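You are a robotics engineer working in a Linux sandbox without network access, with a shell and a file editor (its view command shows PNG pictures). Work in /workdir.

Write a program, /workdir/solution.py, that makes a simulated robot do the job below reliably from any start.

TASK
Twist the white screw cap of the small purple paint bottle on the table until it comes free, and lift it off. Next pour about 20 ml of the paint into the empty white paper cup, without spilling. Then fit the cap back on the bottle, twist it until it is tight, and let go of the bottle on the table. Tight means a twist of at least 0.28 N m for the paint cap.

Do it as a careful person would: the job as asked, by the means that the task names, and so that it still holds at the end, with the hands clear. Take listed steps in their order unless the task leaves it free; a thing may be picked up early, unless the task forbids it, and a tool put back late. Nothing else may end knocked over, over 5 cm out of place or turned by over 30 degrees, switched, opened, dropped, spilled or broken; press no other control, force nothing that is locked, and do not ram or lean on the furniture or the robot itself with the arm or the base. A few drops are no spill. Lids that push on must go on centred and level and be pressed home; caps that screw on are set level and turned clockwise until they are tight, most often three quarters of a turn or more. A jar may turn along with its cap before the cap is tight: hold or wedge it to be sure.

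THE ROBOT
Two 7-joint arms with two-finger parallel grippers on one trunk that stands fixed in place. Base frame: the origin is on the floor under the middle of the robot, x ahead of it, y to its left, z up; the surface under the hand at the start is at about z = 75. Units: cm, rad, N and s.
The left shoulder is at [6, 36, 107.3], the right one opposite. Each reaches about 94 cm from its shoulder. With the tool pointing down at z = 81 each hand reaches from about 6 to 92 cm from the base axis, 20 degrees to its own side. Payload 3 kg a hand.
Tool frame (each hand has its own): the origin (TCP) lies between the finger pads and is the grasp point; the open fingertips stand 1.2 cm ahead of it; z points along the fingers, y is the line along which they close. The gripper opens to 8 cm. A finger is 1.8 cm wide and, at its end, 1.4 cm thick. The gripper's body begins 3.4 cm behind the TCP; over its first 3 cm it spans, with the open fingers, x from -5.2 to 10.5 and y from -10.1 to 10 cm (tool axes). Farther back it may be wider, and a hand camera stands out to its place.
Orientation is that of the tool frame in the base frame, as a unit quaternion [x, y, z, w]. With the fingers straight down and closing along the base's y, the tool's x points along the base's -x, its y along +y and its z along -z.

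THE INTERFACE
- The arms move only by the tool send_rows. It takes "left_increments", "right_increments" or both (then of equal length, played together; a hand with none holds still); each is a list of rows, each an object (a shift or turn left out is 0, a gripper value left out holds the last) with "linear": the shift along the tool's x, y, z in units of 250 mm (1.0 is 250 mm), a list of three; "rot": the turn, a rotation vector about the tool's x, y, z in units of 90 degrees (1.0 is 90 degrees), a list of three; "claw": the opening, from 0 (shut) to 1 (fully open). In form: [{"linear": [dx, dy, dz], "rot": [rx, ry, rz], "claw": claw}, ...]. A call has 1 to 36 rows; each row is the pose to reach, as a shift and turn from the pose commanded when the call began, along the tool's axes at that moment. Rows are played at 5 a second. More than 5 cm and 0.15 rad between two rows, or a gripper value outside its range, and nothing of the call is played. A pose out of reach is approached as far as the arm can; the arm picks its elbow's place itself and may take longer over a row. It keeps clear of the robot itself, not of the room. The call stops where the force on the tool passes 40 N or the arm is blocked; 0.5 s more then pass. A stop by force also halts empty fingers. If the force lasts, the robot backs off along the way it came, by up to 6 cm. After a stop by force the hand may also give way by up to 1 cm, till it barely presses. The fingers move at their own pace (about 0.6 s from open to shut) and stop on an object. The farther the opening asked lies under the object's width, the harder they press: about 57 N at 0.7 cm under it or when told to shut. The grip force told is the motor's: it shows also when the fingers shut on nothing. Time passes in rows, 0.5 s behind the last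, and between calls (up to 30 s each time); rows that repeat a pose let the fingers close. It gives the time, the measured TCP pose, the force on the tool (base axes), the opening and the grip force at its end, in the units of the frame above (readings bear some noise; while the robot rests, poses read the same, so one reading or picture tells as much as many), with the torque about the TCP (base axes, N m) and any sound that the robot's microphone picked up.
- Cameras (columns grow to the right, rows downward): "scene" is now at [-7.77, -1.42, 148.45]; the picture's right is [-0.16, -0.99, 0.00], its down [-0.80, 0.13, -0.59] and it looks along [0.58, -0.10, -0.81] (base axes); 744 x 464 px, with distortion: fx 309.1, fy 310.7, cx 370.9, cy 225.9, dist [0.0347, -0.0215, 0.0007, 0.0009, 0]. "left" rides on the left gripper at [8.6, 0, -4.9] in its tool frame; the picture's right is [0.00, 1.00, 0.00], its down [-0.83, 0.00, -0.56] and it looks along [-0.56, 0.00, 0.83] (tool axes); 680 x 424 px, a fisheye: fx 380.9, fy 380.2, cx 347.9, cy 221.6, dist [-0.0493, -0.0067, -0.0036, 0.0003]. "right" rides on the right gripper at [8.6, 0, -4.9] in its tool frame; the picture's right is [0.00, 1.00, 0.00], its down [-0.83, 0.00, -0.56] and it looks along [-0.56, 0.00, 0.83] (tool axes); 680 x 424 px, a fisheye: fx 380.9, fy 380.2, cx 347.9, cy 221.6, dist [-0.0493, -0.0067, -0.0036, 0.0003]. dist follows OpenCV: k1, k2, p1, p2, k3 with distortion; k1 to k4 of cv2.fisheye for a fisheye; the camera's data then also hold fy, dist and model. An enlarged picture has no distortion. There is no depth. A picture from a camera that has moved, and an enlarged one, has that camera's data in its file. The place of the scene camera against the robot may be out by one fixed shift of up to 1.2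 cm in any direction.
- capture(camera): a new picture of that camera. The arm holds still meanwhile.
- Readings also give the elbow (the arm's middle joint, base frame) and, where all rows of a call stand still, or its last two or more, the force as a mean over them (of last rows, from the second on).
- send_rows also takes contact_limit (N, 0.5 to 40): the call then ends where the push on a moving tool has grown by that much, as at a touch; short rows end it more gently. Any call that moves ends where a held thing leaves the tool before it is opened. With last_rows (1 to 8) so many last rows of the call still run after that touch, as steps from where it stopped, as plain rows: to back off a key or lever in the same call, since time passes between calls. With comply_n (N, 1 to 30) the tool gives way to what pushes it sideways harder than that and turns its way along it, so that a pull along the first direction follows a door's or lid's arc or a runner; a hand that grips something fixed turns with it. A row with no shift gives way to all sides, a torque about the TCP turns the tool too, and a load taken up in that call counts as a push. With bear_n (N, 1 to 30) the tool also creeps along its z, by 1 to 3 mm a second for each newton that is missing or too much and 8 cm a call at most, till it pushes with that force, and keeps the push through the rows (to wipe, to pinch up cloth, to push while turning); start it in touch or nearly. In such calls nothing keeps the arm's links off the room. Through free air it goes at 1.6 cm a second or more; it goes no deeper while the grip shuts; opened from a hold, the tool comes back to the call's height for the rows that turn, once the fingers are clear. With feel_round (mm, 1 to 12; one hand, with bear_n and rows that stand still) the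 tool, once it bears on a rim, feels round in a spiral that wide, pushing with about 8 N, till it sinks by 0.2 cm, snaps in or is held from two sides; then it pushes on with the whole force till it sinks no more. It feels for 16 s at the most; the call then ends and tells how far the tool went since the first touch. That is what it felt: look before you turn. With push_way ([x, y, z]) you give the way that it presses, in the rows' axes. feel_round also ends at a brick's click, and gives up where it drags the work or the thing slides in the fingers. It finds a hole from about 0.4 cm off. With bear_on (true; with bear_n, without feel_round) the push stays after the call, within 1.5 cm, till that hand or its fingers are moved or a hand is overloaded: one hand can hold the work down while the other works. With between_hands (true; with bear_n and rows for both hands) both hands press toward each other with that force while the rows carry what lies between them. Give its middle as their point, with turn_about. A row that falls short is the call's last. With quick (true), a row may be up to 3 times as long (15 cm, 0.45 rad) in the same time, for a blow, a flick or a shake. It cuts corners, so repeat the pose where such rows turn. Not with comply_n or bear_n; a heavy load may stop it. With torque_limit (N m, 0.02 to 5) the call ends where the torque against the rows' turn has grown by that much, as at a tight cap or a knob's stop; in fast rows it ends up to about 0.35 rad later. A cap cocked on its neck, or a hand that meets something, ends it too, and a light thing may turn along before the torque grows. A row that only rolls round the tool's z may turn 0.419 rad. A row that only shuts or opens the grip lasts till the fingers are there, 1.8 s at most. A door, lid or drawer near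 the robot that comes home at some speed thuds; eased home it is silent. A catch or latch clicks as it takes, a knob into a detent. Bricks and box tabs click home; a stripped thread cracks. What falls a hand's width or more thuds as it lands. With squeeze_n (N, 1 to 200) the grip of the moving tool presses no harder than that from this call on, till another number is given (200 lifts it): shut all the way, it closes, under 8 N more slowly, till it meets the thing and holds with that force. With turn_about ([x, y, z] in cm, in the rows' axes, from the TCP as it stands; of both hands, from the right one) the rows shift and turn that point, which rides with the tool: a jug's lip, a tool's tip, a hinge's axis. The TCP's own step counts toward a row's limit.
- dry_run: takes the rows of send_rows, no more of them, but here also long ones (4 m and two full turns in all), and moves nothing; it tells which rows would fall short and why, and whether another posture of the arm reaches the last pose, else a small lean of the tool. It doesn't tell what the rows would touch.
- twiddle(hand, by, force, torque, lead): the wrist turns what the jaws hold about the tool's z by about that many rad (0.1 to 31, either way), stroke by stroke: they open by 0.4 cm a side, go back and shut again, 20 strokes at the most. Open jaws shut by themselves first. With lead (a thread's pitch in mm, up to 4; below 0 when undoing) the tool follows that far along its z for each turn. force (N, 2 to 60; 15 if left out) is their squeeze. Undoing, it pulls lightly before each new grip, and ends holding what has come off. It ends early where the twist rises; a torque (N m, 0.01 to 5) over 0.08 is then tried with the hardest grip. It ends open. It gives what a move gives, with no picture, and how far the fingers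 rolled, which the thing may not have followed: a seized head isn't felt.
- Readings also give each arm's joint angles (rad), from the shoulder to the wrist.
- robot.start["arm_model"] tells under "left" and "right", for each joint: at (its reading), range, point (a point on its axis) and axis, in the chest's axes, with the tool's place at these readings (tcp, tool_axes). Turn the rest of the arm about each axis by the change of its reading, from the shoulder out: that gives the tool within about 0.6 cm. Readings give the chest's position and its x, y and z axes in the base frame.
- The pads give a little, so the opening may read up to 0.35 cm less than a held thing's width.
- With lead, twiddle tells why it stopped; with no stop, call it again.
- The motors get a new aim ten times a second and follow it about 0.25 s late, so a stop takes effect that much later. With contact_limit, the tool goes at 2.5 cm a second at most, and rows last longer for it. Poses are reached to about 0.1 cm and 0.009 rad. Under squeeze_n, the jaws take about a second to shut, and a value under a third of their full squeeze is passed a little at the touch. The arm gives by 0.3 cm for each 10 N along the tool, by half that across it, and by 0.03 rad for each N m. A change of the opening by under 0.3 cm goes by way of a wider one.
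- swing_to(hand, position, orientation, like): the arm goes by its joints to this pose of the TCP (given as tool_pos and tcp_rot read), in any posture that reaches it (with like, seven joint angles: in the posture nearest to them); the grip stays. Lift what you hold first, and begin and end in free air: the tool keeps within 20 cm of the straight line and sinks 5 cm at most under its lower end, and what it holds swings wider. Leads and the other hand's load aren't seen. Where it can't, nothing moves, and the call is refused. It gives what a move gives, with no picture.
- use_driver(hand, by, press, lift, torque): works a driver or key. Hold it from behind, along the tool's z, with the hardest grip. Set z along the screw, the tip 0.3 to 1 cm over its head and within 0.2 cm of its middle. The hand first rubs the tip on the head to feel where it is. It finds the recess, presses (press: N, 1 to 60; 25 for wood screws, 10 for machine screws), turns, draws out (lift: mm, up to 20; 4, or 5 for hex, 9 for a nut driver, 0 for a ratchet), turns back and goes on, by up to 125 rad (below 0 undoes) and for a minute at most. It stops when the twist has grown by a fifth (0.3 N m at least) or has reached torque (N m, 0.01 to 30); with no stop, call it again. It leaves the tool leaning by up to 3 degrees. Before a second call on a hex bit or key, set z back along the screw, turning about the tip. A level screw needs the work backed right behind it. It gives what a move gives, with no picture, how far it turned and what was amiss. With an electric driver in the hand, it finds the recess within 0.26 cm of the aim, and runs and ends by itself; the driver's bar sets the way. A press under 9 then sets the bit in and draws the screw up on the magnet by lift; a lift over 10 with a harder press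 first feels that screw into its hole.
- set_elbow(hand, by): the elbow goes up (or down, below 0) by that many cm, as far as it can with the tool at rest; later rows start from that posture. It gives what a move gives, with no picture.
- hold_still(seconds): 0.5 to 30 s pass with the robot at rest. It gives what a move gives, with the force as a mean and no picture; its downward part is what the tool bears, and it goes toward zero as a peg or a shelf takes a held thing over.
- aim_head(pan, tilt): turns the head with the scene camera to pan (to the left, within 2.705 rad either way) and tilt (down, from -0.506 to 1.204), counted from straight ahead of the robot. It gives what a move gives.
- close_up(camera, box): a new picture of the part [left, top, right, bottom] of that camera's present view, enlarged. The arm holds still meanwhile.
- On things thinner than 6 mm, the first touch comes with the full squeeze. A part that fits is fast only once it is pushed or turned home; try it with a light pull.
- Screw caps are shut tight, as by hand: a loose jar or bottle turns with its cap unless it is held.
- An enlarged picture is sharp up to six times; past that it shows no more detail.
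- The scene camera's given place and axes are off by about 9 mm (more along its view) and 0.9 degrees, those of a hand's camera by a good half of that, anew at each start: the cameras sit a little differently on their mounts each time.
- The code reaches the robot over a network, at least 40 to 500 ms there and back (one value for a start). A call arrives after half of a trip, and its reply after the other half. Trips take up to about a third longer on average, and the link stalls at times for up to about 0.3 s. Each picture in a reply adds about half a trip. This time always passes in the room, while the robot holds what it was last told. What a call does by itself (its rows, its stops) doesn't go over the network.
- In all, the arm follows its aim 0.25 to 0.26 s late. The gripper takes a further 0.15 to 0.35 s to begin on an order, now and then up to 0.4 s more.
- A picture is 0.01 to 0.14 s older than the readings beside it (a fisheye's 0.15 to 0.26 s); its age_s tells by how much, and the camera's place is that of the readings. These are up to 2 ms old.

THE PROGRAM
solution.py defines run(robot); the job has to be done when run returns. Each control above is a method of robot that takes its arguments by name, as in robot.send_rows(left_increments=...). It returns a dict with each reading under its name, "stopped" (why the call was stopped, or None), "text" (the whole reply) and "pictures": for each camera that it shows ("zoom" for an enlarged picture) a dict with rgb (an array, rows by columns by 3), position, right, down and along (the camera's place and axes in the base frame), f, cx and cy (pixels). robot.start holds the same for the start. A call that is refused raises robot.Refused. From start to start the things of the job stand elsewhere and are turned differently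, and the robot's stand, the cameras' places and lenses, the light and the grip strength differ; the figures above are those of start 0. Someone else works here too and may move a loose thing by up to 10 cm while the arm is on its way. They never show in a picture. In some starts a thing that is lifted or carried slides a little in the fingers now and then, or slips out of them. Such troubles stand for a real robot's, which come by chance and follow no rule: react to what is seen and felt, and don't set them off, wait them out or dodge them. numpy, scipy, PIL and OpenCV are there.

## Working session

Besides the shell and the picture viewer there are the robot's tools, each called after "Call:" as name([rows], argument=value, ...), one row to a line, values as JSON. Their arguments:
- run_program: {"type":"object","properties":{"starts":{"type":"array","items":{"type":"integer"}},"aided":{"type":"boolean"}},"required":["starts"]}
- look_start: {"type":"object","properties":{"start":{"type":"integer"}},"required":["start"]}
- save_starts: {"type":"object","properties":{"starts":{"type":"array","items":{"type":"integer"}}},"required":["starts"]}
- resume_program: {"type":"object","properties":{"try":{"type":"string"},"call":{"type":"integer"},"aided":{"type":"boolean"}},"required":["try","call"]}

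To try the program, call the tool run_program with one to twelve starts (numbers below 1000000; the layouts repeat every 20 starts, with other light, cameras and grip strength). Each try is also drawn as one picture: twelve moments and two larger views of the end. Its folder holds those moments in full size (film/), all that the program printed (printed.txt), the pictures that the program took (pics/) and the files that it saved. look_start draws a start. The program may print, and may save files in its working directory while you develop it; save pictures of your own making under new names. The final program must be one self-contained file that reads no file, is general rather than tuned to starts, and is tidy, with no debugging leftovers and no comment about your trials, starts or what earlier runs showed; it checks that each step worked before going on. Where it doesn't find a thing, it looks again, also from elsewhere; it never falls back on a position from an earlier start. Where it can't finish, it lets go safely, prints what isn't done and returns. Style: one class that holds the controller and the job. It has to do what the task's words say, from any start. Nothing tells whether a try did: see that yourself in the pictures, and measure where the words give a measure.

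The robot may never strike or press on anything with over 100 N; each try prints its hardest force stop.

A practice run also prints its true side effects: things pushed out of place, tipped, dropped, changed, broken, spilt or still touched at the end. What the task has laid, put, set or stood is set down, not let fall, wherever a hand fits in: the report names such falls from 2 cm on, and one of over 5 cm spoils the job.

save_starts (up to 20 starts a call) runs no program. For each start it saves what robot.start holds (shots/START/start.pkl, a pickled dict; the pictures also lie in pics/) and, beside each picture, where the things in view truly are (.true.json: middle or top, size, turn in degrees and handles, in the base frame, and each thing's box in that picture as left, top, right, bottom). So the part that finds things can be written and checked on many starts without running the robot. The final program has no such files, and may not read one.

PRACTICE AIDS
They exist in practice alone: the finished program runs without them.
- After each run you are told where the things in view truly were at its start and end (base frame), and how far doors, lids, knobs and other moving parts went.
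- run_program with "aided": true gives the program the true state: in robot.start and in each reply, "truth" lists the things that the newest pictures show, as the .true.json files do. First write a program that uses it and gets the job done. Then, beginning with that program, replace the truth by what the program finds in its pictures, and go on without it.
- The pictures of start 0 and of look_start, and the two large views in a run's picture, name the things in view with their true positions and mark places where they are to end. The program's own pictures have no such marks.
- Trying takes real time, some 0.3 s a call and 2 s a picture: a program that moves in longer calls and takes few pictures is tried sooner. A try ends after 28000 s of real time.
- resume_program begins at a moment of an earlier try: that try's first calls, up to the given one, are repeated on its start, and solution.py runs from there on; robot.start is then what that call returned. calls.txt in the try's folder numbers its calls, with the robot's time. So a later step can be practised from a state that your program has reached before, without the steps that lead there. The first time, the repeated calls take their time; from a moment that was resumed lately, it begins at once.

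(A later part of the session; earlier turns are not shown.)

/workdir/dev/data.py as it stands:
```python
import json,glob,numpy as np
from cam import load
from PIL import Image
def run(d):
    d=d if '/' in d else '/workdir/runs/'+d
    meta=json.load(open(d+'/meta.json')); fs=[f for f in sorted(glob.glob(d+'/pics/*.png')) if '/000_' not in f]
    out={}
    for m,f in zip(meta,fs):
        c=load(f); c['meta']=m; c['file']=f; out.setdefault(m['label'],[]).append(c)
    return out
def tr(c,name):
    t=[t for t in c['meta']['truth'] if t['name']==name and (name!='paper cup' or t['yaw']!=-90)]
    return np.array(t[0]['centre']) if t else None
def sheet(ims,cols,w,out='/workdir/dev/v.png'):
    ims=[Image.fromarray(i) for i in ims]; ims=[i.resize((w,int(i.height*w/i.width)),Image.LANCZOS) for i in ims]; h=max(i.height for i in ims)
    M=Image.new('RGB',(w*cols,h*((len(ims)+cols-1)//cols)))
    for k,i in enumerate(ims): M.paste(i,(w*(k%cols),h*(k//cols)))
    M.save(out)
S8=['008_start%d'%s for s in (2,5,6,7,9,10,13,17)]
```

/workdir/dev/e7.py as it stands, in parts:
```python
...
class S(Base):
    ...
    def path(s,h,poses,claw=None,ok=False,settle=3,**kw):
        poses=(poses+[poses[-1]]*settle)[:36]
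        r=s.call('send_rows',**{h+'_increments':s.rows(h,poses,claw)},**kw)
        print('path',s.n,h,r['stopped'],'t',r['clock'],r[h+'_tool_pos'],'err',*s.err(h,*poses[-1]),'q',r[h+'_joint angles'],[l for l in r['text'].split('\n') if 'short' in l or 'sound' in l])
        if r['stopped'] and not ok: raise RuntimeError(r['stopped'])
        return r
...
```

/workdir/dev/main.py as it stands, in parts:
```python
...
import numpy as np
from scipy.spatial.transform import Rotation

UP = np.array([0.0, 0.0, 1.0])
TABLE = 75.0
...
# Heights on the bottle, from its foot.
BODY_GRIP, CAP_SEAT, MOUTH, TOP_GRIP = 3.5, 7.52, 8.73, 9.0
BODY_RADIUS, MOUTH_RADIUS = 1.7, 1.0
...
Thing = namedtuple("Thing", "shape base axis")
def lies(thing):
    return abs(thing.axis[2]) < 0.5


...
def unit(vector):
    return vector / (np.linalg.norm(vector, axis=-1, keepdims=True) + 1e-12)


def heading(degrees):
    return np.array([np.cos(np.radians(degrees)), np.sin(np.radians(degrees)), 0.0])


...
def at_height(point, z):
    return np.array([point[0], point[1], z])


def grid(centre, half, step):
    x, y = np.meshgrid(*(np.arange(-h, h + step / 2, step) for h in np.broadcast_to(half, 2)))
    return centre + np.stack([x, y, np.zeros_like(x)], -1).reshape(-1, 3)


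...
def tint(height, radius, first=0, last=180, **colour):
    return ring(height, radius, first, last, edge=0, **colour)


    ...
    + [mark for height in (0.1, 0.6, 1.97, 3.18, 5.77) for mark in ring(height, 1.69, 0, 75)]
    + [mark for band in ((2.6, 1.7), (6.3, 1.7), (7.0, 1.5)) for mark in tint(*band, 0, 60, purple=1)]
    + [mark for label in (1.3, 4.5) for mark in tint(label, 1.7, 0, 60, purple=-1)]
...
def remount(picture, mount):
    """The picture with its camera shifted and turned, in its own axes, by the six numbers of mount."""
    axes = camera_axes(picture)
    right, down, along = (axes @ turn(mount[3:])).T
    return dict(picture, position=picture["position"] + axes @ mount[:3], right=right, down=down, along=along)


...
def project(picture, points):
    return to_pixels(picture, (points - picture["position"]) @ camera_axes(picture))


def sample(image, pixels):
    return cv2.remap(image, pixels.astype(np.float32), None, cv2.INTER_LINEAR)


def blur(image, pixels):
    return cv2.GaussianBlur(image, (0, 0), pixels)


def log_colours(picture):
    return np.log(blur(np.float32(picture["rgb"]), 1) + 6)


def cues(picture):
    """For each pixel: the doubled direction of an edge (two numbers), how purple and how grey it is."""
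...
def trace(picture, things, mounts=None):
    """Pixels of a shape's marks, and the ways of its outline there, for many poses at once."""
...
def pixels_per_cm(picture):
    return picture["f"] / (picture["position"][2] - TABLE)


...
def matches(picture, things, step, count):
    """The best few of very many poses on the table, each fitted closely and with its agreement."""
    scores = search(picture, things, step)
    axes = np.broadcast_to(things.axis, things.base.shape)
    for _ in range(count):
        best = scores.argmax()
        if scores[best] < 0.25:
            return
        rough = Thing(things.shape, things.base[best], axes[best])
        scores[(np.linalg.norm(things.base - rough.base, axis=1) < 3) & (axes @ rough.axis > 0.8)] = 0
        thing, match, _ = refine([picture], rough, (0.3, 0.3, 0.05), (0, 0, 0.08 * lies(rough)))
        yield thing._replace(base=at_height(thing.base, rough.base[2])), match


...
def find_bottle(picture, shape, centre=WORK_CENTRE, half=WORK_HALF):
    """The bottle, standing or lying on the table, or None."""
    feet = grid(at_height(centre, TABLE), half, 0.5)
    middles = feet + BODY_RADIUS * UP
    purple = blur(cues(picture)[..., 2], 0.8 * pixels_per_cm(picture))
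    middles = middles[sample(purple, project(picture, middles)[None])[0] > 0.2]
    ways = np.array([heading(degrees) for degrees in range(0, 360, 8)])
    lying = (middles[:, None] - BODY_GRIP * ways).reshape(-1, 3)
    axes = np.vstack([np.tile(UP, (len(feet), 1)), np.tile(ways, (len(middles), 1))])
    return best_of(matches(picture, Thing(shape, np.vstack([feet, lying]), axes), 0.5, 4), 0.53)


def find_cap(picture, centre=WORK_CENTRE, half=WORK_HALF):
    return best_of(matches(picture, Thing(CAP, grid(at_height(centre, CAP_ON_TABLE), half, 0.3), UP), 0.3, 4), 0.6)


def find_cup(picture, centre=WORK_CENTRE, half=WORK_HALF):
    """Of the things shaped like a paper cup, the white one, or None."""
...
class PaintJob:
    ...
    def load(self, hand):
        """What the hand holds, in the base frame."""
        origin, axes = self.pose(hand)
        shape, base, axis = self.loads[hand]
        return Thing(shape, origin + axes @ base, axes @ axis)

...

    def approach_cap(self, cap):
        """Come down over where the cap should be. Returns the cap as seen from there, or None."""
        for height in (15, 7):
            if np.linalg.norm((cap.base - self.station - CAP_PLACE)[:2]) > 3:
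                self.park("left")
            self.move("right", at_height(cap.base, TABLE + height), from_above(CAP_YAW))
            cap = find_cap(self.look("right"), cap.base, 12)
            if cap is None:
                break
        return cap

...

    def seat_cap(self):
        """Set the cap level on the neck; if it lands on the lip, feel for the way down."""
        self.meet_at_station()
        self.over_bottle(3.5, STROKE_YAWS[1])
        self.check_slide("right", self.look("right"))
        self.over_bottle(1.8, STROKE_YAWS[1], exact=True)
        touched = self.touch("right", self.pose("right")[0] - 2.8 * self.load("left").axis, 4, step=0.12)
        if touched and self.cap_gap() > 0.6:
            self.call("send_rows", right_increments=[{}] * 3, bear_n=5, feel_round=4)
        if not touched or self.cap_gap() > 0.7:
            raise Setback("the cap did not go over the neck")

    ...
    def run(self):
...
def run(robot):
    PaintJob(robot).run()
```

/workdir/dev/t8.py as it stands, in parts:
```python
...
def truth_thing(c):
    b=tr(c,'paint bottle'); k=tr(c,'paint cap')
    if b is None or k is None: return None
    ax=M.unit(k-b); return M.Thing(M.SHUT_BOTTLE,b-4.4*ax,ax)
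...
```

View /workdir/dev/v.png

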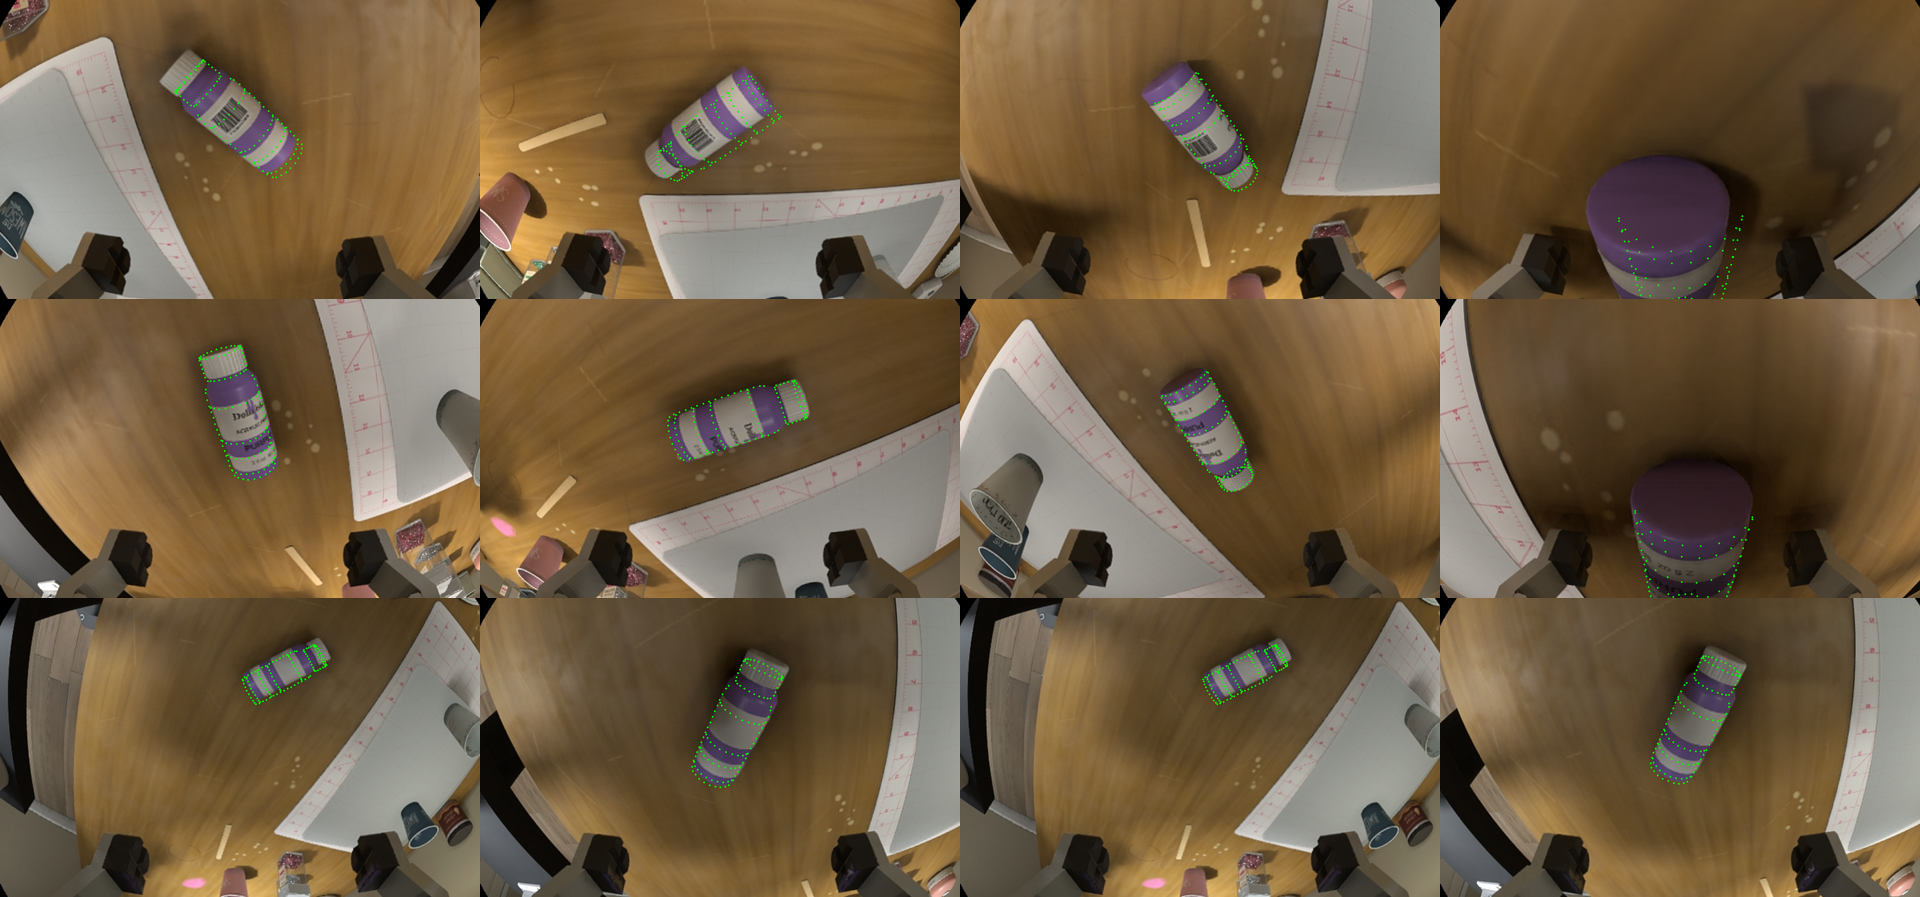

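```bash
cd /workdir/dev; python3 - <<'E'
import pickle,glob,numpy as np
s=pickle.load(open(glob.glob('/workdir/shots/*/start.pkl')[0],'rb'))
for h in('left','right'):
    m=s['arm_model'][h]; print(h,m['range']); 
print({k:np.round(v,2).tolist() for k,v in s['arm_model']['right'].items()})
E
grep -v FIT ../runs/012_start24/log.txt | awk '$1>=60 && $1<=89' | grep -v PIC| sed -E 's/ F \[[^]]*\] T [-0-9.]+//' | cut -c1-150; grep -n "^88\|^ *88" ../runs/012_start24/calls.txt | cut -c1-600; ls ../runs/012_start24 ../runs/012_start24/film
```

```text
left [[-2.86234, 2.86234], [-1.72788, 1.72788], [-2.86234, 2.86234], [0.10472, 3.03687], [-2.86234, 2.86234], [-0.57596, 3.12414], [-3.64774, 2.07694]]
right [[-2.86234, 2.86234], [-1.72788, 1.72788], [-2.86234, 2.86234], [0.10472, 3.03687], [-2.86234, 2.86234], [-0.57596, 3.12414], [-3.64774, 2.07694]]
61 132.0 uncap/hold_bottle/move l [49.94, -0.15, 88.35] q [ 0.3  0.5  0.1  2.3  1.9  1.4 -2.8] w 2.54 8.0 
62 133.4 uncap/hold_bottle/move l [49.82, -0.05, 88.47] q [ 0.3  0.5  0.1  2.3  1.9  1.4 -2.8] w 2.54 8.0 
63 135.2 uncap/hold_bottle/grip l [49.81, -0.06, 88.46] q [ 0.3  0.5  0.1  2.3  1.9  1.4 -2.8] w 2.54 3.21 
64 143.2 uncap/unscrew/roll r [49.76, -0.02, 94.28] q [ 0.5  0.2  0.2  2.1 -0.   0.8 -1.7] w 2.54 3.21 
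65 147.6 uncap/unscrew/roll r [49.83, -0.02, 94.5] q [ 0.3  0.2  0.4  2.1 -0.1  0.8 -3.4] w 2.54 3.21 
66 150.8 unscrew/pull_cap/touch r [49.92, -0.19, 96.81] q [ 0.3  0.2  0.4  2.1 -0.1  0.8 -3.4] w 2.54 3.21 
67 154.0 set_down/set_down/move r [49.87, -17.83, 96.88] q [ 0.1 -0.1  0.2  2.4  0.   0.8 -2.8] w 2.54 3.21 
68 157.4 set_down/set_down/move r [49.73, -17.92, 78.08] q [ 0.2  0.4  0.1  2.5 -0.2  0.3 -2.6] w 2.54 3.21 
69 160.4 set_down/set_down/touch r [49.9, -18.12, 76.38] q [ 0.2  0.4  0.1  2.4 -0.2  0.3 -2.6] w 2.54 3.21 stopped in row 11 (right hand): the force 
70 162.5 set_down/set_down/release r [49.87, -18.11, 76.4] q [ 0.2  0.4  0.1  2.4 -0.2  0.3 -2.6] w 7.98 3.21 
71 165.3 rise/shift/move r [49.84, -17.94, 97.99] q [ 0.2 -0.1  0.2  2.4  0.   0.8 -2.8] w 7.98 3.21 
72 169.3 over_bottle/over_bottle/move r [49.68, -0.14, 97.93] q [ 0.3  0.2  0.4  2.1 -0.1  0.9 -0.8] w 7.98 3.21 
74 173.7 over_bottle/over_bottle/move r [50.01, -0.1, 97.87] q [ 0.2  0.2  0.5  2.1 -0.1  0.9 -2.4] w 7.98 3.21 
76 177.2 park/shift/move l [49.76, 12.16, 90.04] q [ 0.1  0.4 -0.   2.4  1.7  1.6 -2.8] w 7.98 3.21 
77 179.2 rise/shift/move l [49.75, 12.04, 94.96] q [ 0.1  0.3 -0.   2.4  1.6  1.5 -2.7] w 7.98 3.19 
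78 184.0 pour/park/move l [44.91, 41.97, 105.91] q [-0.3  0.1 -0.4  2.3  1.   2.  -2.6] w 7.98 3.14 
79 187.9 pour/watch_cup/move r [71.01, -32.72, 97.29] q [-1.1  0.7  1.1  2.2 -0.5  0.1 -3.6] w 7.98 3.14 
81 190.8 pour/watch_cup/move r [70.87, -33.29, 90.97] q [-1.   0.8  0.9  2.1 -0.8  0.1 -3.5] w 7.98 3.14 
83 199.3 pour/pour/move l [75.7, -11.78, 91.39] q [ 0.7  0.9 -0.1  1.3  1.1  0.3 -2. ] w 7.98 3.14 
84 201.3 pour/pour/move l [74.65, -14.35, 86.15] q [ 0.7  1.  -0.1  1.2  1.1  0.3 -2. ] w 7.98 3.14 
87 204.2 rise/shift/move r [70.93, -33.06, 97.56] q [-1.2  0.8  1.2  2.1 -0.9  0.2 -3.4] w 7.98 3.14 
88 206.0 inspect_bottle/meet_at_station/move r [60.23, -25.36, 97.52] q [-1.3  0.4  1.4  2.4 -0.6  0.5 -2.9] w 7.98 3.14 
89 207.0 inspect_bottle/meet_at_station/move r [60.25, -25.41, 97.52] q [-1.3  0.4  1.4  2.4 -0.6  0.5 -2.9] w 7.98 3.14 
88:88 206.0 s send_rows
../runs/012_start24:
calls.txt
film
film.png
log.txt
meta.json
pics
printed.txt
solution.py

../runs/012_start24/film:
00_0s.png
01_21s.png
02_38s.png
03_56s.png
04_73s.png
05_91s.png
06_104s.png
07_130s.png
08_151s.png
09_179s.png
10_201s.png
11_233s.pngTraceback (most recent call last):
  File "<stdin>", line 5, in <module>
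    return _wrapfunc(a, 'round', decimals=decimals, out=out)
    return _wrapit(obj, method, *args, **kwds)
    result = getattr(arr, method)(*args, **kwds)
numpy._core._exceptions._UFuncOutputCastingError: Cannot cast ufunc 'multiply' output from dtype('float64') to dtype('bool') with casting rule 'same_kind'
```

```bash
cd /workdir/dev; cat > t9.py <<'E'
from t7 import *
ims=[]
for d in ('012_start29','012_start32','012_start28','012_start23'):
    P=run(d); cs=sorted([c for l in ('approach_cap','pick_up','seat_cap') for c in P[l]],key=lambda c:c['meta']['n'])
    first=min(c['meta']['n'] for c in P['approach_cap']); cs=[c for c in cs if c['meta']['n']>=first]
    k=[c['meta']['label'] for c in cs].index('seat_cap'); cs=cs[k-3:k+1]
    for c in cs:
        t=[t for t in c['meta']['truth'] if t['name']=='paint cap'][0]; print(d,c['meta']['label'],t['centre'],t['tilt'])
        u,v=M.project(M.remount(c,np.array(c['meta']['mount'])),np.array(t['centre'])).astype(int); r=int(3.0*c['f']/np.linalg.norm(c['position']-np.array(t['centre'])))
        im=np.pad(c['rgb'],((200,200),(200,200),(0,0))); ims.append(im[v+200-r:v+200+r,u+200-r:u+200+r])
sheet(ims,8,200)
E
python3 t9.py
```

```text
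012_start29 approach_cap [49.0, -2.9, 75.7] 180
012_start29 approach_cap [49.0, -2.9, 75.7] 180
012_start29 pick_up [49.0, -2.9, 75.7] 180
012_start29 seat_cap [49.2, 0.1, 97.3] 180
012_start32 approach_cap [61.4, -15.9, 75.7] 180
012_start32 approach_cap [61.4, -15.9, 75.7] 180
012_start32 pick_up [61.4, -15.9, 75.7] 180
012_start32 seat_cap [55.0, -0.1, 97.1] 179
012_start28 approach_cap [46.5, -34.0, 75.7] 0
012_start28 approach_cap [46.5, -34.0, 75.7] 0
012_start28 pick_up [46.5, -34.0, 75.7] 0
012_start28 seat_cap [48.3, 0.1, 96.8] 1
012_start23 approach_cap [43.8, -17.9, 75.7] 0
012_start23 approach_cap [43.8, -17.9, 75.7] 0
012_start23 pick_up [43.8, -17.9, 75.7] 0
012_start23 seat_cap [43.8, 0.2, 96.6] 1
```

View /workdir/dev/v.png

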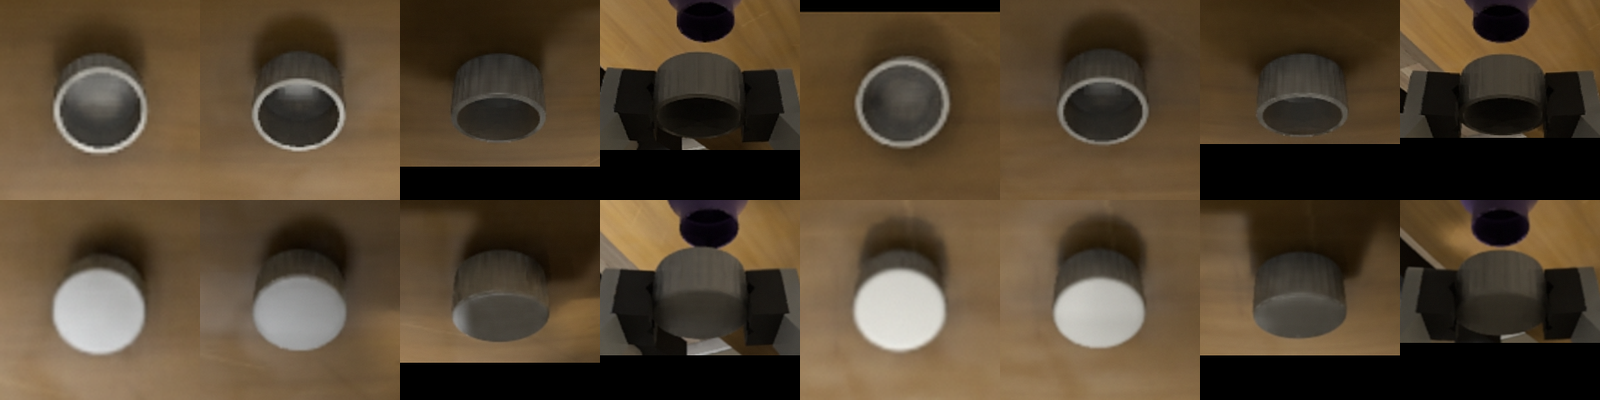

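```bash
cd /workdir/dev; cp main.py main_v2.py; cat > t10.py <<'E'
from t7 import *
import time
def truth_thing(c):
    b=tr(c,'paint bottle'); k=tr(c,'paint cap')
    if b is None or k is None: return None
    ax=M.unit(k-b); return M.Thing(M.SHUT_BOTTLE,b-4.4*ax,ax)
for d in ('012_start25','012_start7','012_start13'):
    P=run(d); cs=sorted([c for l in ('survey_bottle','sightings') for c in P[l]],key=lambda c:c['meta']['n'])
    cs=[c for c in cs if truth_thing(c) is not None and M.lies(truth_thing(c))]
    for c in cs[:5]+cs[-2:]:
        t=truth_thing(c); cue=M.cues(c)[...,2]
        out=[]
        for s in (0.8,0.3):
            pu=M.blur(cue,s*M.pixels_per_cm(c)); 
            out.append(M.sample(pu,M.project(c,t.base+np.outer([0.3,2.6,3.5,6.5],t.axis))[None])[0])
        t0=time.time(); f=M.find_bottle(c,M.SHUT_BOTTLE,*((t.base,14) if c['meta']['label']!='sightings' else ())); 
        print(d,c['meta']['n'],c['meta']['label'][:5],*out,None if f is None else (f.base-t.base,round(f.axis@t.axis,3)),round(time.time()-t0,1))
E
python3 t10.py
```

```text
012_start25 29 sight [0.3  0.58 0.49 0.24] [0.25 0.95 0.47 0.18] (array([ 0.52, -1.44,  0.1 ]), np.float64(1.0)) 2.1
012_start25 31 surve [0.24 0.41 0.54 0.28] [0.25 0.33 0.96 0.09] (array([ 0.09, -1.14,  0.1 ]), np.float64(1.0)) 0.7
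012_start25 33 surve [0.3  0.53 0.47 0.41] [0.69 0.88 0.64 0.34] (array([ 0.71, -0.97,  0.1 ]), np.float64(1.0)) 1.0
012_start25 36 sight [0.3  0.58 0.49 0.24] [0.26 0.95 0.47 0.18] (array([ 0.52, -1.44,  0.1 ]), np.float64(1.0)) 1.9
012_start25 38 surve [0.24 0.41 0.54 0.27] [0.25 0.33 0.96 0.08] (array([ 0.11, -1.14,  0.1 ]), np.float64(1.0)) 0.7
012_start25 78 surve [0.41 0.41 0.54 0.19] [0.67 0.3  0.97 0.03] (array([-0.41, -0.81,  0.1 ]), np.float64(1.0)) 0.5
012_start25 80 surve [0.5  0.57 0.36 0.41] [0.7  0.97 0.32 0.7 ] (array([-0.48,  0.34,  0.1 ]), np.float64(1.0)) 0.6
012_start7 32 surve [0.33 0.46 0.19 0.7 ] [0.23 0.66 0.01 0.99] (array([0.32, 0.08, 0.1 ]), np.float64(1.0)) 1.0
012_start7 34 surve [0.35 0.36 0.16 0.72] [0.08 0.28 0.   0.99] (array([0.3 , 0.16, 0.1 ]), np.float64(1.0)) 0.8
012_start7 36 surve [0.33 0.54 0.28 0.64] [0.48 0.93 0.08 0.97] (array([0.16, 0.19, 0.1 ]), np.float64(1.0)) 0.8
012_start7 38 surve [0.37 0.45 0.53 0.27] [0.46 0.35 0.95 0.1 ] (array([0.04, 0.11, 0.1 ]), np.float64(1.0)) 0.6
012_start7 50 surve [0.32 0.45 0.18 0.7 ] [0.2  0.62 0.01 0.99] (array([0.32, 0.05, 0.1 ]), np.float64(1.0)) 1.1
012_start7 144 surve [0.33 0.54 0.29 0.64] [0.51 0.94 0.1  0.96] (array([0.17, 0.2 , 0.1 ]), np.float64(1.0)) 0.8
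012_start7 146 surve [0.38 0.45 0.53 0.28] [0.48 0.36 0.95 0.11] (array([0.05, 0.08, 0.1 ]), np.float64(1.0)) 0.5
012_start13 99 surve [0.33 0.5  0.51 0.4 ] [0.61 0.71 0.82 0.37] (array([0.  , 0.79, 0.1 ]), np.float64(1.0)) 0.7
012_start13 101 surve [0.33 0.46 0.23 0.69] [0.17 0.69 0.03 0.96] (array([0.42, 0.62, 0.1 ]), np.float64(1.0)) 0.7
012_start13 108 surve [0.33 0.51 0.51 0.41] [0.62 0.72 0.82 0.37] (array([-0.01,  0.8 ,  0.1 ]), np.float64(1.0)) 0.9
012_start13 110 surve [0.33 0.47 0.24 0.69] [0.2  0.73 0.03 0.96] (array([0.42, 0.62, 0.1 ]), np.float64(1.0)) 1.1
012_start13 117 surve [0.33 0.51 0.52 0.41] [0.6  0.71 0.83 0.37] (array([0.01, 0.79, 0.1 ]), np.float64(1.0)) 0.7
012_start13 153 surve [0.34 0.51 0.51 0.41] [0.62 0.72 0.82 0.38] (array([0.01, 0.77, 0.1 ]), np.float64(1.0)) 0.8
012_start13 155 surve [0.33 0.45 0.23 0.69] [0.17 0.68 0.03 0.96] (array([0.44, 0.63, 0.1 ]), np.float64(1.0)) 0.7
```

```bash
cd /workdir/dev; cat > t11.py <<'E'
from t7 import *
import glob,os
def light(c,cap,r):
    return M.sample(M.log_colours(c),M.trace(c,cap._replace(shape=np.array(M.tint(M.CAP_TOP,r))))[0])[0].mean(1)
for d in sorted(glob.glob('/workdir/runs/012_*'))+sorted(glob.glob('/workdir/runs/011_*')):
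    P=run(d); L=[l for l in P if 'cap' in l and 'seat' not in l]
    o=[]
    for c in [c for l in L for c in P[l]][:4]:
        t=[t for t in c['meta']['truth'] if t['name']=='paint cap']
        if not t or t[0]['centre'][2]>77: continue
        c=M.remount(c,np.array(c['meta']['mount'])); cap=M.find_cap(c,np.array(t[0]['centre']),3)
        if cap is None: o.append(None); continue
        o.append((t[0]['tilt'],round(c['position'][2]-75),round(float(np.median(light(c,cap,1.22)-light(c,cap,0.85))),2),round(float(np.median(np.max([light(c,cap,r) for r in(1.15,1.25,1.35)],0)-light(c,cap,0.85))),2)))
    print(os.path.basename(d),o)
E
python3 t11.py
```

```text
012_start13 [(0, 19, -0.08, -0.02), (0, 11, -0.11, -0.04)]
012_start21 [(0, 21, -0.09, -0.02), (0, 13, -0.1, -0.04), (0, 21, -0.08, -0.01), (0, 12, -0.1, -0.04)]
012_start23 [(0, 20, -0.11, -0.03), (0, 12, -0.11, -0.02), None, (0, 20, -0.1, -0.02)]
012_start24 []
012_start25 []
012_start28 [(0, 20, -0.1, -0.03), (0, 20, -0.08, -0.02), (0, 12, -0.09, -0.04)]
012_start29 [(180, 20, 0.81, 0.84), (180, 20, 0.87, 0.92), (180, 12, 1.15, 1.17), (180, 20, 0.93, 0.98)]
012_start30 [(0, 20, -0.1, -0.03), (0, 12, -0.09, -0.03)]
012_start32 [(180, 20, 0.7, 0.74), (180, 12, 1.01, 1.04), (180, 20, 0.98, 1.01), (180, 12, 1.26, 1.29)]
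012_start7 []
011_start20 [(0, 28, -0.07, -0.01), (0, 19, -0.04, 0.01), (0, 12, 0.0, 0.01), (0, 28, -0.06, -0.01)]
011_start21 [(0, 29, -0.06, -0.01), (0, 21, -0.04, 0.0), (0, 13, 0.01, 0.03)]
011_start23 [(0, 28, -0.08, -0.02), (0, 20, -0.06, -0.0), (0, 12, -0.02, 0.0)]
011_start24 [(0, 28, -0.09, -0.02), (0, 19, -0.07, -0.01), (0, 11, 0.06, 0.09)]
011_start25 [(0, 28, -0.07, -0.01), (0, 19, -0.05, 0.0), (0, 11, 0.02, 0.09)]
011_start26 []
011_start28 [(0, 28, -0.09, -0.02), (0, 20, -0.05, 0.0), (0, 12, 0.03, 0.04)]
011_start29 [(0, 29, -0.07, -0.01), (0, 20, -0.05, 0.0), (0, 12, -0.01, 0.0)]
011_start30 [(0, 28, -0.09, -0.02), (0, 20, -0.05, -0.0), (0, 11, -0.01, -0.0)]
011_start31 [(0, 29, -0.08, -0.01), (0, 20, -0.04, 0.01), (0, 12, -0.01, 0.0)]
011_start32 [(0, 28, -0.09, -0.02), (0, 20, -0.06, -0.0), (0, 12, 0.05, 0.1)]
011_start34 [(0, 28, -0.08, -0.01), (0, 20, -0.04, 0.0), (0, 11, 0.02, 0.09)]
```

```bash
cd /workdir/dev; cat > t12.py <<'E'
from t7 import *
import glob,os,collections
rng=np.random.default_rng(1); st=collections.defaultdict(list)
_s=M.search; last={}
def search(p,t,s):
    r=_s(p,t,s); last['r']=r.copy(); last['t']=t; return r
M.search=search
for d in sorted(glob.glob('/workdir/runs/012_*'))+sorted(glob.glob('/workdir/runs/011_*')):
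    P=run(d)
    for l in P:
        kind='bottle' if l=='survey_bottle' else 'cap' if l in('approach_cap','fetch_cap','hover_cap') else 'cup' if l=='watch_cup' else None
        if not kind: continue
        for c in P[l][:8]:
            t=[t for t in c['meta']['truth'] if t['name']=={'bottle':'paint bottle','cap':'paint cap','cup':'paper cup'}[kind]]
            if not t: continue
            ctr=np.array(t[0]['centre']); c=M.remount(c,np.array(c['meta']['mount'])); o=ctr+rng.uniform(-1,1,3)
            f=M.find_bottle(c,M.SHUT_BOTTLE,o,12) if kind=='bottle' else M.find_cap(c,o,12) if kind=='cap' else M.find_cup(c,o,12)
            T=last['t']; h={'bottle':4.4,'cap':8.4,'cup':3.55}[kind]
            near=np.linalg.norm(T.base+h*T.axis-ctr,axis=1)<1.5
            key=(kind,'lying' if t[0]['tilt']==91 or t[0]['tilt']==90 else '',int((c['position'][2]-75)//8*8))
            st[key].append((last['r'][near].max(),last['r'][~near].max(),f is not None))
            if f is None: print('miss',os.path.basename(d),c['meta']['n'],key,st[key][-1],M.project(c,ctr))
for k in sorted(st):
    a=np.array(st[k]); print(k,len(a),'near min/med',a[:,0].min().round(2),np.median(a[:,0]).round(2),'far max',a[:,1].max().round(2),'ratio min',(a[:,0]/a[:,1]).min().round(2),'found',a[:,2].mean())
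E
time python3 t12.py
```

```text
miss 012_start13 101 ('bottle', 'lying', 16) (np.float64(0.2827994441010108), np.float64(0.21331391458180166), False) [360.88 181.5 ]
miss 012_start13 110 ('bottle', 'lying', 16) (np.float64(0.3440884889957592), np.float64(0.21842363297645961), False) [358.43 176.74]
miss 012_start23 84 ('cap', '', 16) (np.float64(0.48576946605566085), np.float64(0.32643482466350415), False) [15.23 12.7 ]
miss 012_start25 33 ('bottle', 'lying', 16) (np.float64(0.3130251450953117), np.float64(0.19557331982445714), False) [327.68 161.15]
miss 012_start28 43 ('cup', '', 24) (np.float64(0.0), np.float64(0.03785477276082031), False) [308.43 -63.82]
('bottle', '', 16) 72 near min/med 0.37 0.51 far max 0.29 ratio min 1.66 found 1.0
('bottle', '', 24) 24 near min/med 0.59 0.65 far max 0.42 ratio min 1.54 found 1.0
('bottle', 'lying', 16) 7 near min/med 0.28 0.34 far max 0.23 ratio min 1.33 found 0.5714285714285714
('bottle', 'lying', 24) 5 near min/med 0.42 0.51 far max 0.31 ratio min 1.33 found 1.0
('cap', '', 8) 26 near min/med 0.53 0.62 far max 0.39 ratio min 1.5 found 1.0
('cap', '', 16) 30 near min/med 0.49 0.76 far max 0.46 ratio min 1.49 found 0.9666666666666667
('cap', '', 24) 12 near min/med 0.84 0.87 far max 0.21 ratio min 4.18 found 1.0
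('cup', '', 24) 38 near min/med 0.0 0.47 far max 0.68 ratio min 0.0 found 0.9736842105263158
('cup', '', 32) 1 near min/med 0.41 0.41 far max 0.46 ratio min 0.9 found 1.0
real	1m42.336s
user	1m39.678s
sys	0m3.283s
```

```bash
cd /workdir/dev; python3 - <<'E'
s=open('main.py').read()
s=s.replace("if scores[best] < 0.25:","if scores[best] < 0.15:")
s=s.replace('''    middles = feet + BODY_RADIUS * UP
    purple = blur(cues(picture)[..., 2], 0.8 * pixels_per_cm(picture))
    middles = middles[sample(purple, project(picture, middles)[None])[0] > 0.2]
    ways = np.array([heading(degrees) for degrees in range(0, 360, 8)])
    lying = (middles[:, None] - BODY_GRIP * ways).reshape(-1, 3)
    axes = np.vstack([np.tile(UP, (len(feet), 1)), np.tile(ways, (len(middles), 1))])
''','''    bands = grid(at_height(centre, TABLE + BODY_RADIUS), half, 0.3)
    purple = blur(cues(picture)[..., 2], 0.6 * pixels_per_cm(picture))
    bands = bands[sample(purple, project(picture, bands)[None])[0] > 0.25]
    ways = np.array([heading(degrees) for degrees in range(0, 360, 6)])
    lying = (bands[:, None] - PURPLE_BAND * ways).reshape(-1, 3)
    axes = np.vstack([np.tile(UP, (len(feet), 1)), np.tile(ways, (len(bands), 1))])
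''')
s=s.replace("BODY_GRIP, CAP_SEAT, MOUTH, TOP_GRIP = 3.5, 7.52, 8.73, 9.0","PURPLE_BAND, BODY_GRIP, CAP_SEAT, MOUTH, TOP_GRIP = 2.6, 3.5, 7.52, 8.73, 9.0")
s=s.replace("for band in ((2.6, 1.7),","for band in ((PURPLE_BAND, 1.7),")
s=s.replace('''    bands = bands[sample(purple, project(picture, bands)[None])[0] > 0.25]
''','''    bands = bands[map_coordinates(purple.T, project(picture, bands).T, order=0) > 0.25]
''').replace("from scipy.spatial","from scipy.ndimage import map_coordinates\nfrom scipy.spatial")
open('main.py','w').write(s)
E
cat > t13.py <<'E'
from t7 import *
import time
rng=np.random.default_rng(2)
def truth_thing(c):
    b=tr(c,'paint bottle'); k=tr(c,'paint cap')
    if b is None or k is None: return None
    ax=M.unit(k-b); return M.Thing(M.SHUT_BOTTLE,b-4.4*ax,ax)
_b=M.best_of; last=[]
def best_of(c,l):
    c=list(c); last[:]=sorted([round(float(m),2) for _,m in c])[::-1]; return _b(c,l)
M.best_of=best_of
for d in ('012_start25','012_start7','012_start13','011_start26'):
    P=run(d); cs=sorted([c for l in P if l!='pick_up' for c in P[l]],key=lambda c:c['meta']['n'])
    cs=[c for c in cs if truth_thing(c) is not None and M.lies(truth_thing(c))]
    for c in cs[:4]+cs[-2:]:
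        t=truth_thing(c); o=[]; t0=time.time(); far=c['position'][2]>130
        for k in range(1 if far else 5):
            f=M.find_bottle(c,M.SHUT_BOTTLE,*(() if far else (t.base+rng.uniform(-1,1,3),14)))
            o.append(('MISS' if f is None else 'WRONG' if f.axis@t.axis<0.99 or np.linalg.norm(f.base-t.base)>2 else '',*last[:2]))
        print(d,c['meta']['n'],c['meta']['label'][:5],o,round((time.time()-t0)/len(o),1))
E
python3 t13.py
```

```text
012_start25 29 sight [('', 0.74, 0.56)] 2.7
012_start25 31 surve [('', 0.68, 0.68), ('', 0.68, 0.68), ('', 0.68, 0.68), ('', 0.68, 0.68), ('', 0.68, 0.68)] 1.5
012_start25 33 surve [('', 0.78, 0.78), ('', 0.78, 0.46), ('', 0.78, 0.46), ('', 0.78, 0.78), ('', 0.78, 0.78)] 1.7
012_start25 36 sight [('', 0.74, 0.55)] 2.6
012_start25 78 surve [('', 0.75, 0.45), ('', 0.74, 0.45), ('', 0.74, 0.45), ('', 0.74, 0.45), ('', 0.74, 0.45)] 1.7
012_start25 80 surve [('', 0.74, 0.44), ('', 0.74, 0.45), ('', 0.74, 0.44), ('', 0.74, 0.44), ('', 0.74, 0.44)] 1.7
012_start7 32 surve [('', 0.81, 0.43), ('', 0.81, 0.43), ('', 0.81, 0.43), ('', 0.81, 0.43), ('', 0.81, 0.43)] 1.4
012_start7 34 surve [('', 0.83, 0.47), ('', 0.83, 0.47), ('', 0.83, 0.47), ('', 0.83, 0.47), ('', 0.83, 0.48)] 1.6
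012_start7 36 surve [('', 0.73, 0.73), ('', 0.73, 0.73), ('', 0.73, 0.73), ('', 0.73, 0.73), ('', 0.73, 0.73)] 1.5
012_start7 38 surve [('', 0.73, 0.53), ('', 0.73, 0.52), ('', 0.73, 0.52), ('', 0.73, 0.53), ('', 0.73, 0.53)] 1.5
012_start7 144 surve [('', 0.72, 0.72), ('', 0.72, 0.41), ('', 0.72, 0.72), ('', 0.72, 0.72), ('', 0.72, 0.72)] 1.5
012_start7 146 surve [('', 0.73, 0.53), ('', 0.73, 0.52), ('', 0.73, 0.52), ('', 0.73, 0.53), ('', 0.73, 0.53)] 1.5
012_start13 45 watch [('MISS',), ('MISS',), ('MISS',), ('MISS',), ('MISS',)] 0.1
012_start13 47 watch [('MISS',), ('MISS',), ('MISS',), ('MISS',), ('MISS',)] 0.1
012_start13 99 surve [('', 0.69, 0.4), ('', 0.69, 0.69), ('', 0.69, 0.4), ('', 0.69, 0.4), ('', 0.69, 0.4)] 1.4
012_start13 101 surve [('', 0.8, 0.42), ('', 0.8, 0.42), ('', 0.8, 0.42), ('', 0.8, 0.42), ('', 0.8, 0.42)] 1.5
012_start13 153 surve [('', 0.68, 0.41), ('', 0.68, 0.41), ('', 0.68, 0.68), ('', 0.68, 0.41), ('', 0.68, 0.41)] 1.4
012_start13 155 surve [('', 0.81, 0.45), ('', 0.81, 0.45), ('', 0.81, 0.45), ('', 0.81, 0.45), ('', 0.81, 0.45)] 1.4
011_start26 37 raise [('', 0.71, 0.42), ('', 0.71, 0.42), ('', 0.71, 0.42), ('', 0.71, 0.42), ('', 0.71, 0.42)] 1.4
011_start26 44 raise [('', 0.72, 0.43), ('', 0.72, 0.43), ('', 0.72, 0.43), ('', 0.72, 0.43), ('', 0.72, 0.43)] 1.4
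011_start26 51 raise [('', 0.72, 0.43), ('', 0.72, 0.43), ('', 0.72, 0.43), ('', 0.72, 0.43), ('', 0.72, 0.43)] 1.4
011_start26 59 raise [('', 0.72, 0.43), ('', 0.72, 0.43), ('', 0.72, 0.43), ('', 0.72, 0.43), ('', 0.72, 0.42)] 1.4
011_start26 51 raise [('', 0.72, 0.43), ('', 0.72, 0.43), ('', 0.72, 0.43), ('', 0.72, 0.43), ('', 0.72, 0.43)] 1.4
011_start26 59 raise [('', 0.72, 0.43), ('', 0.72, 0.43), ('', 0.72, 0.43), ('', 0.72, 0.43), ('', 0.72, 0.43)] 1.4
```

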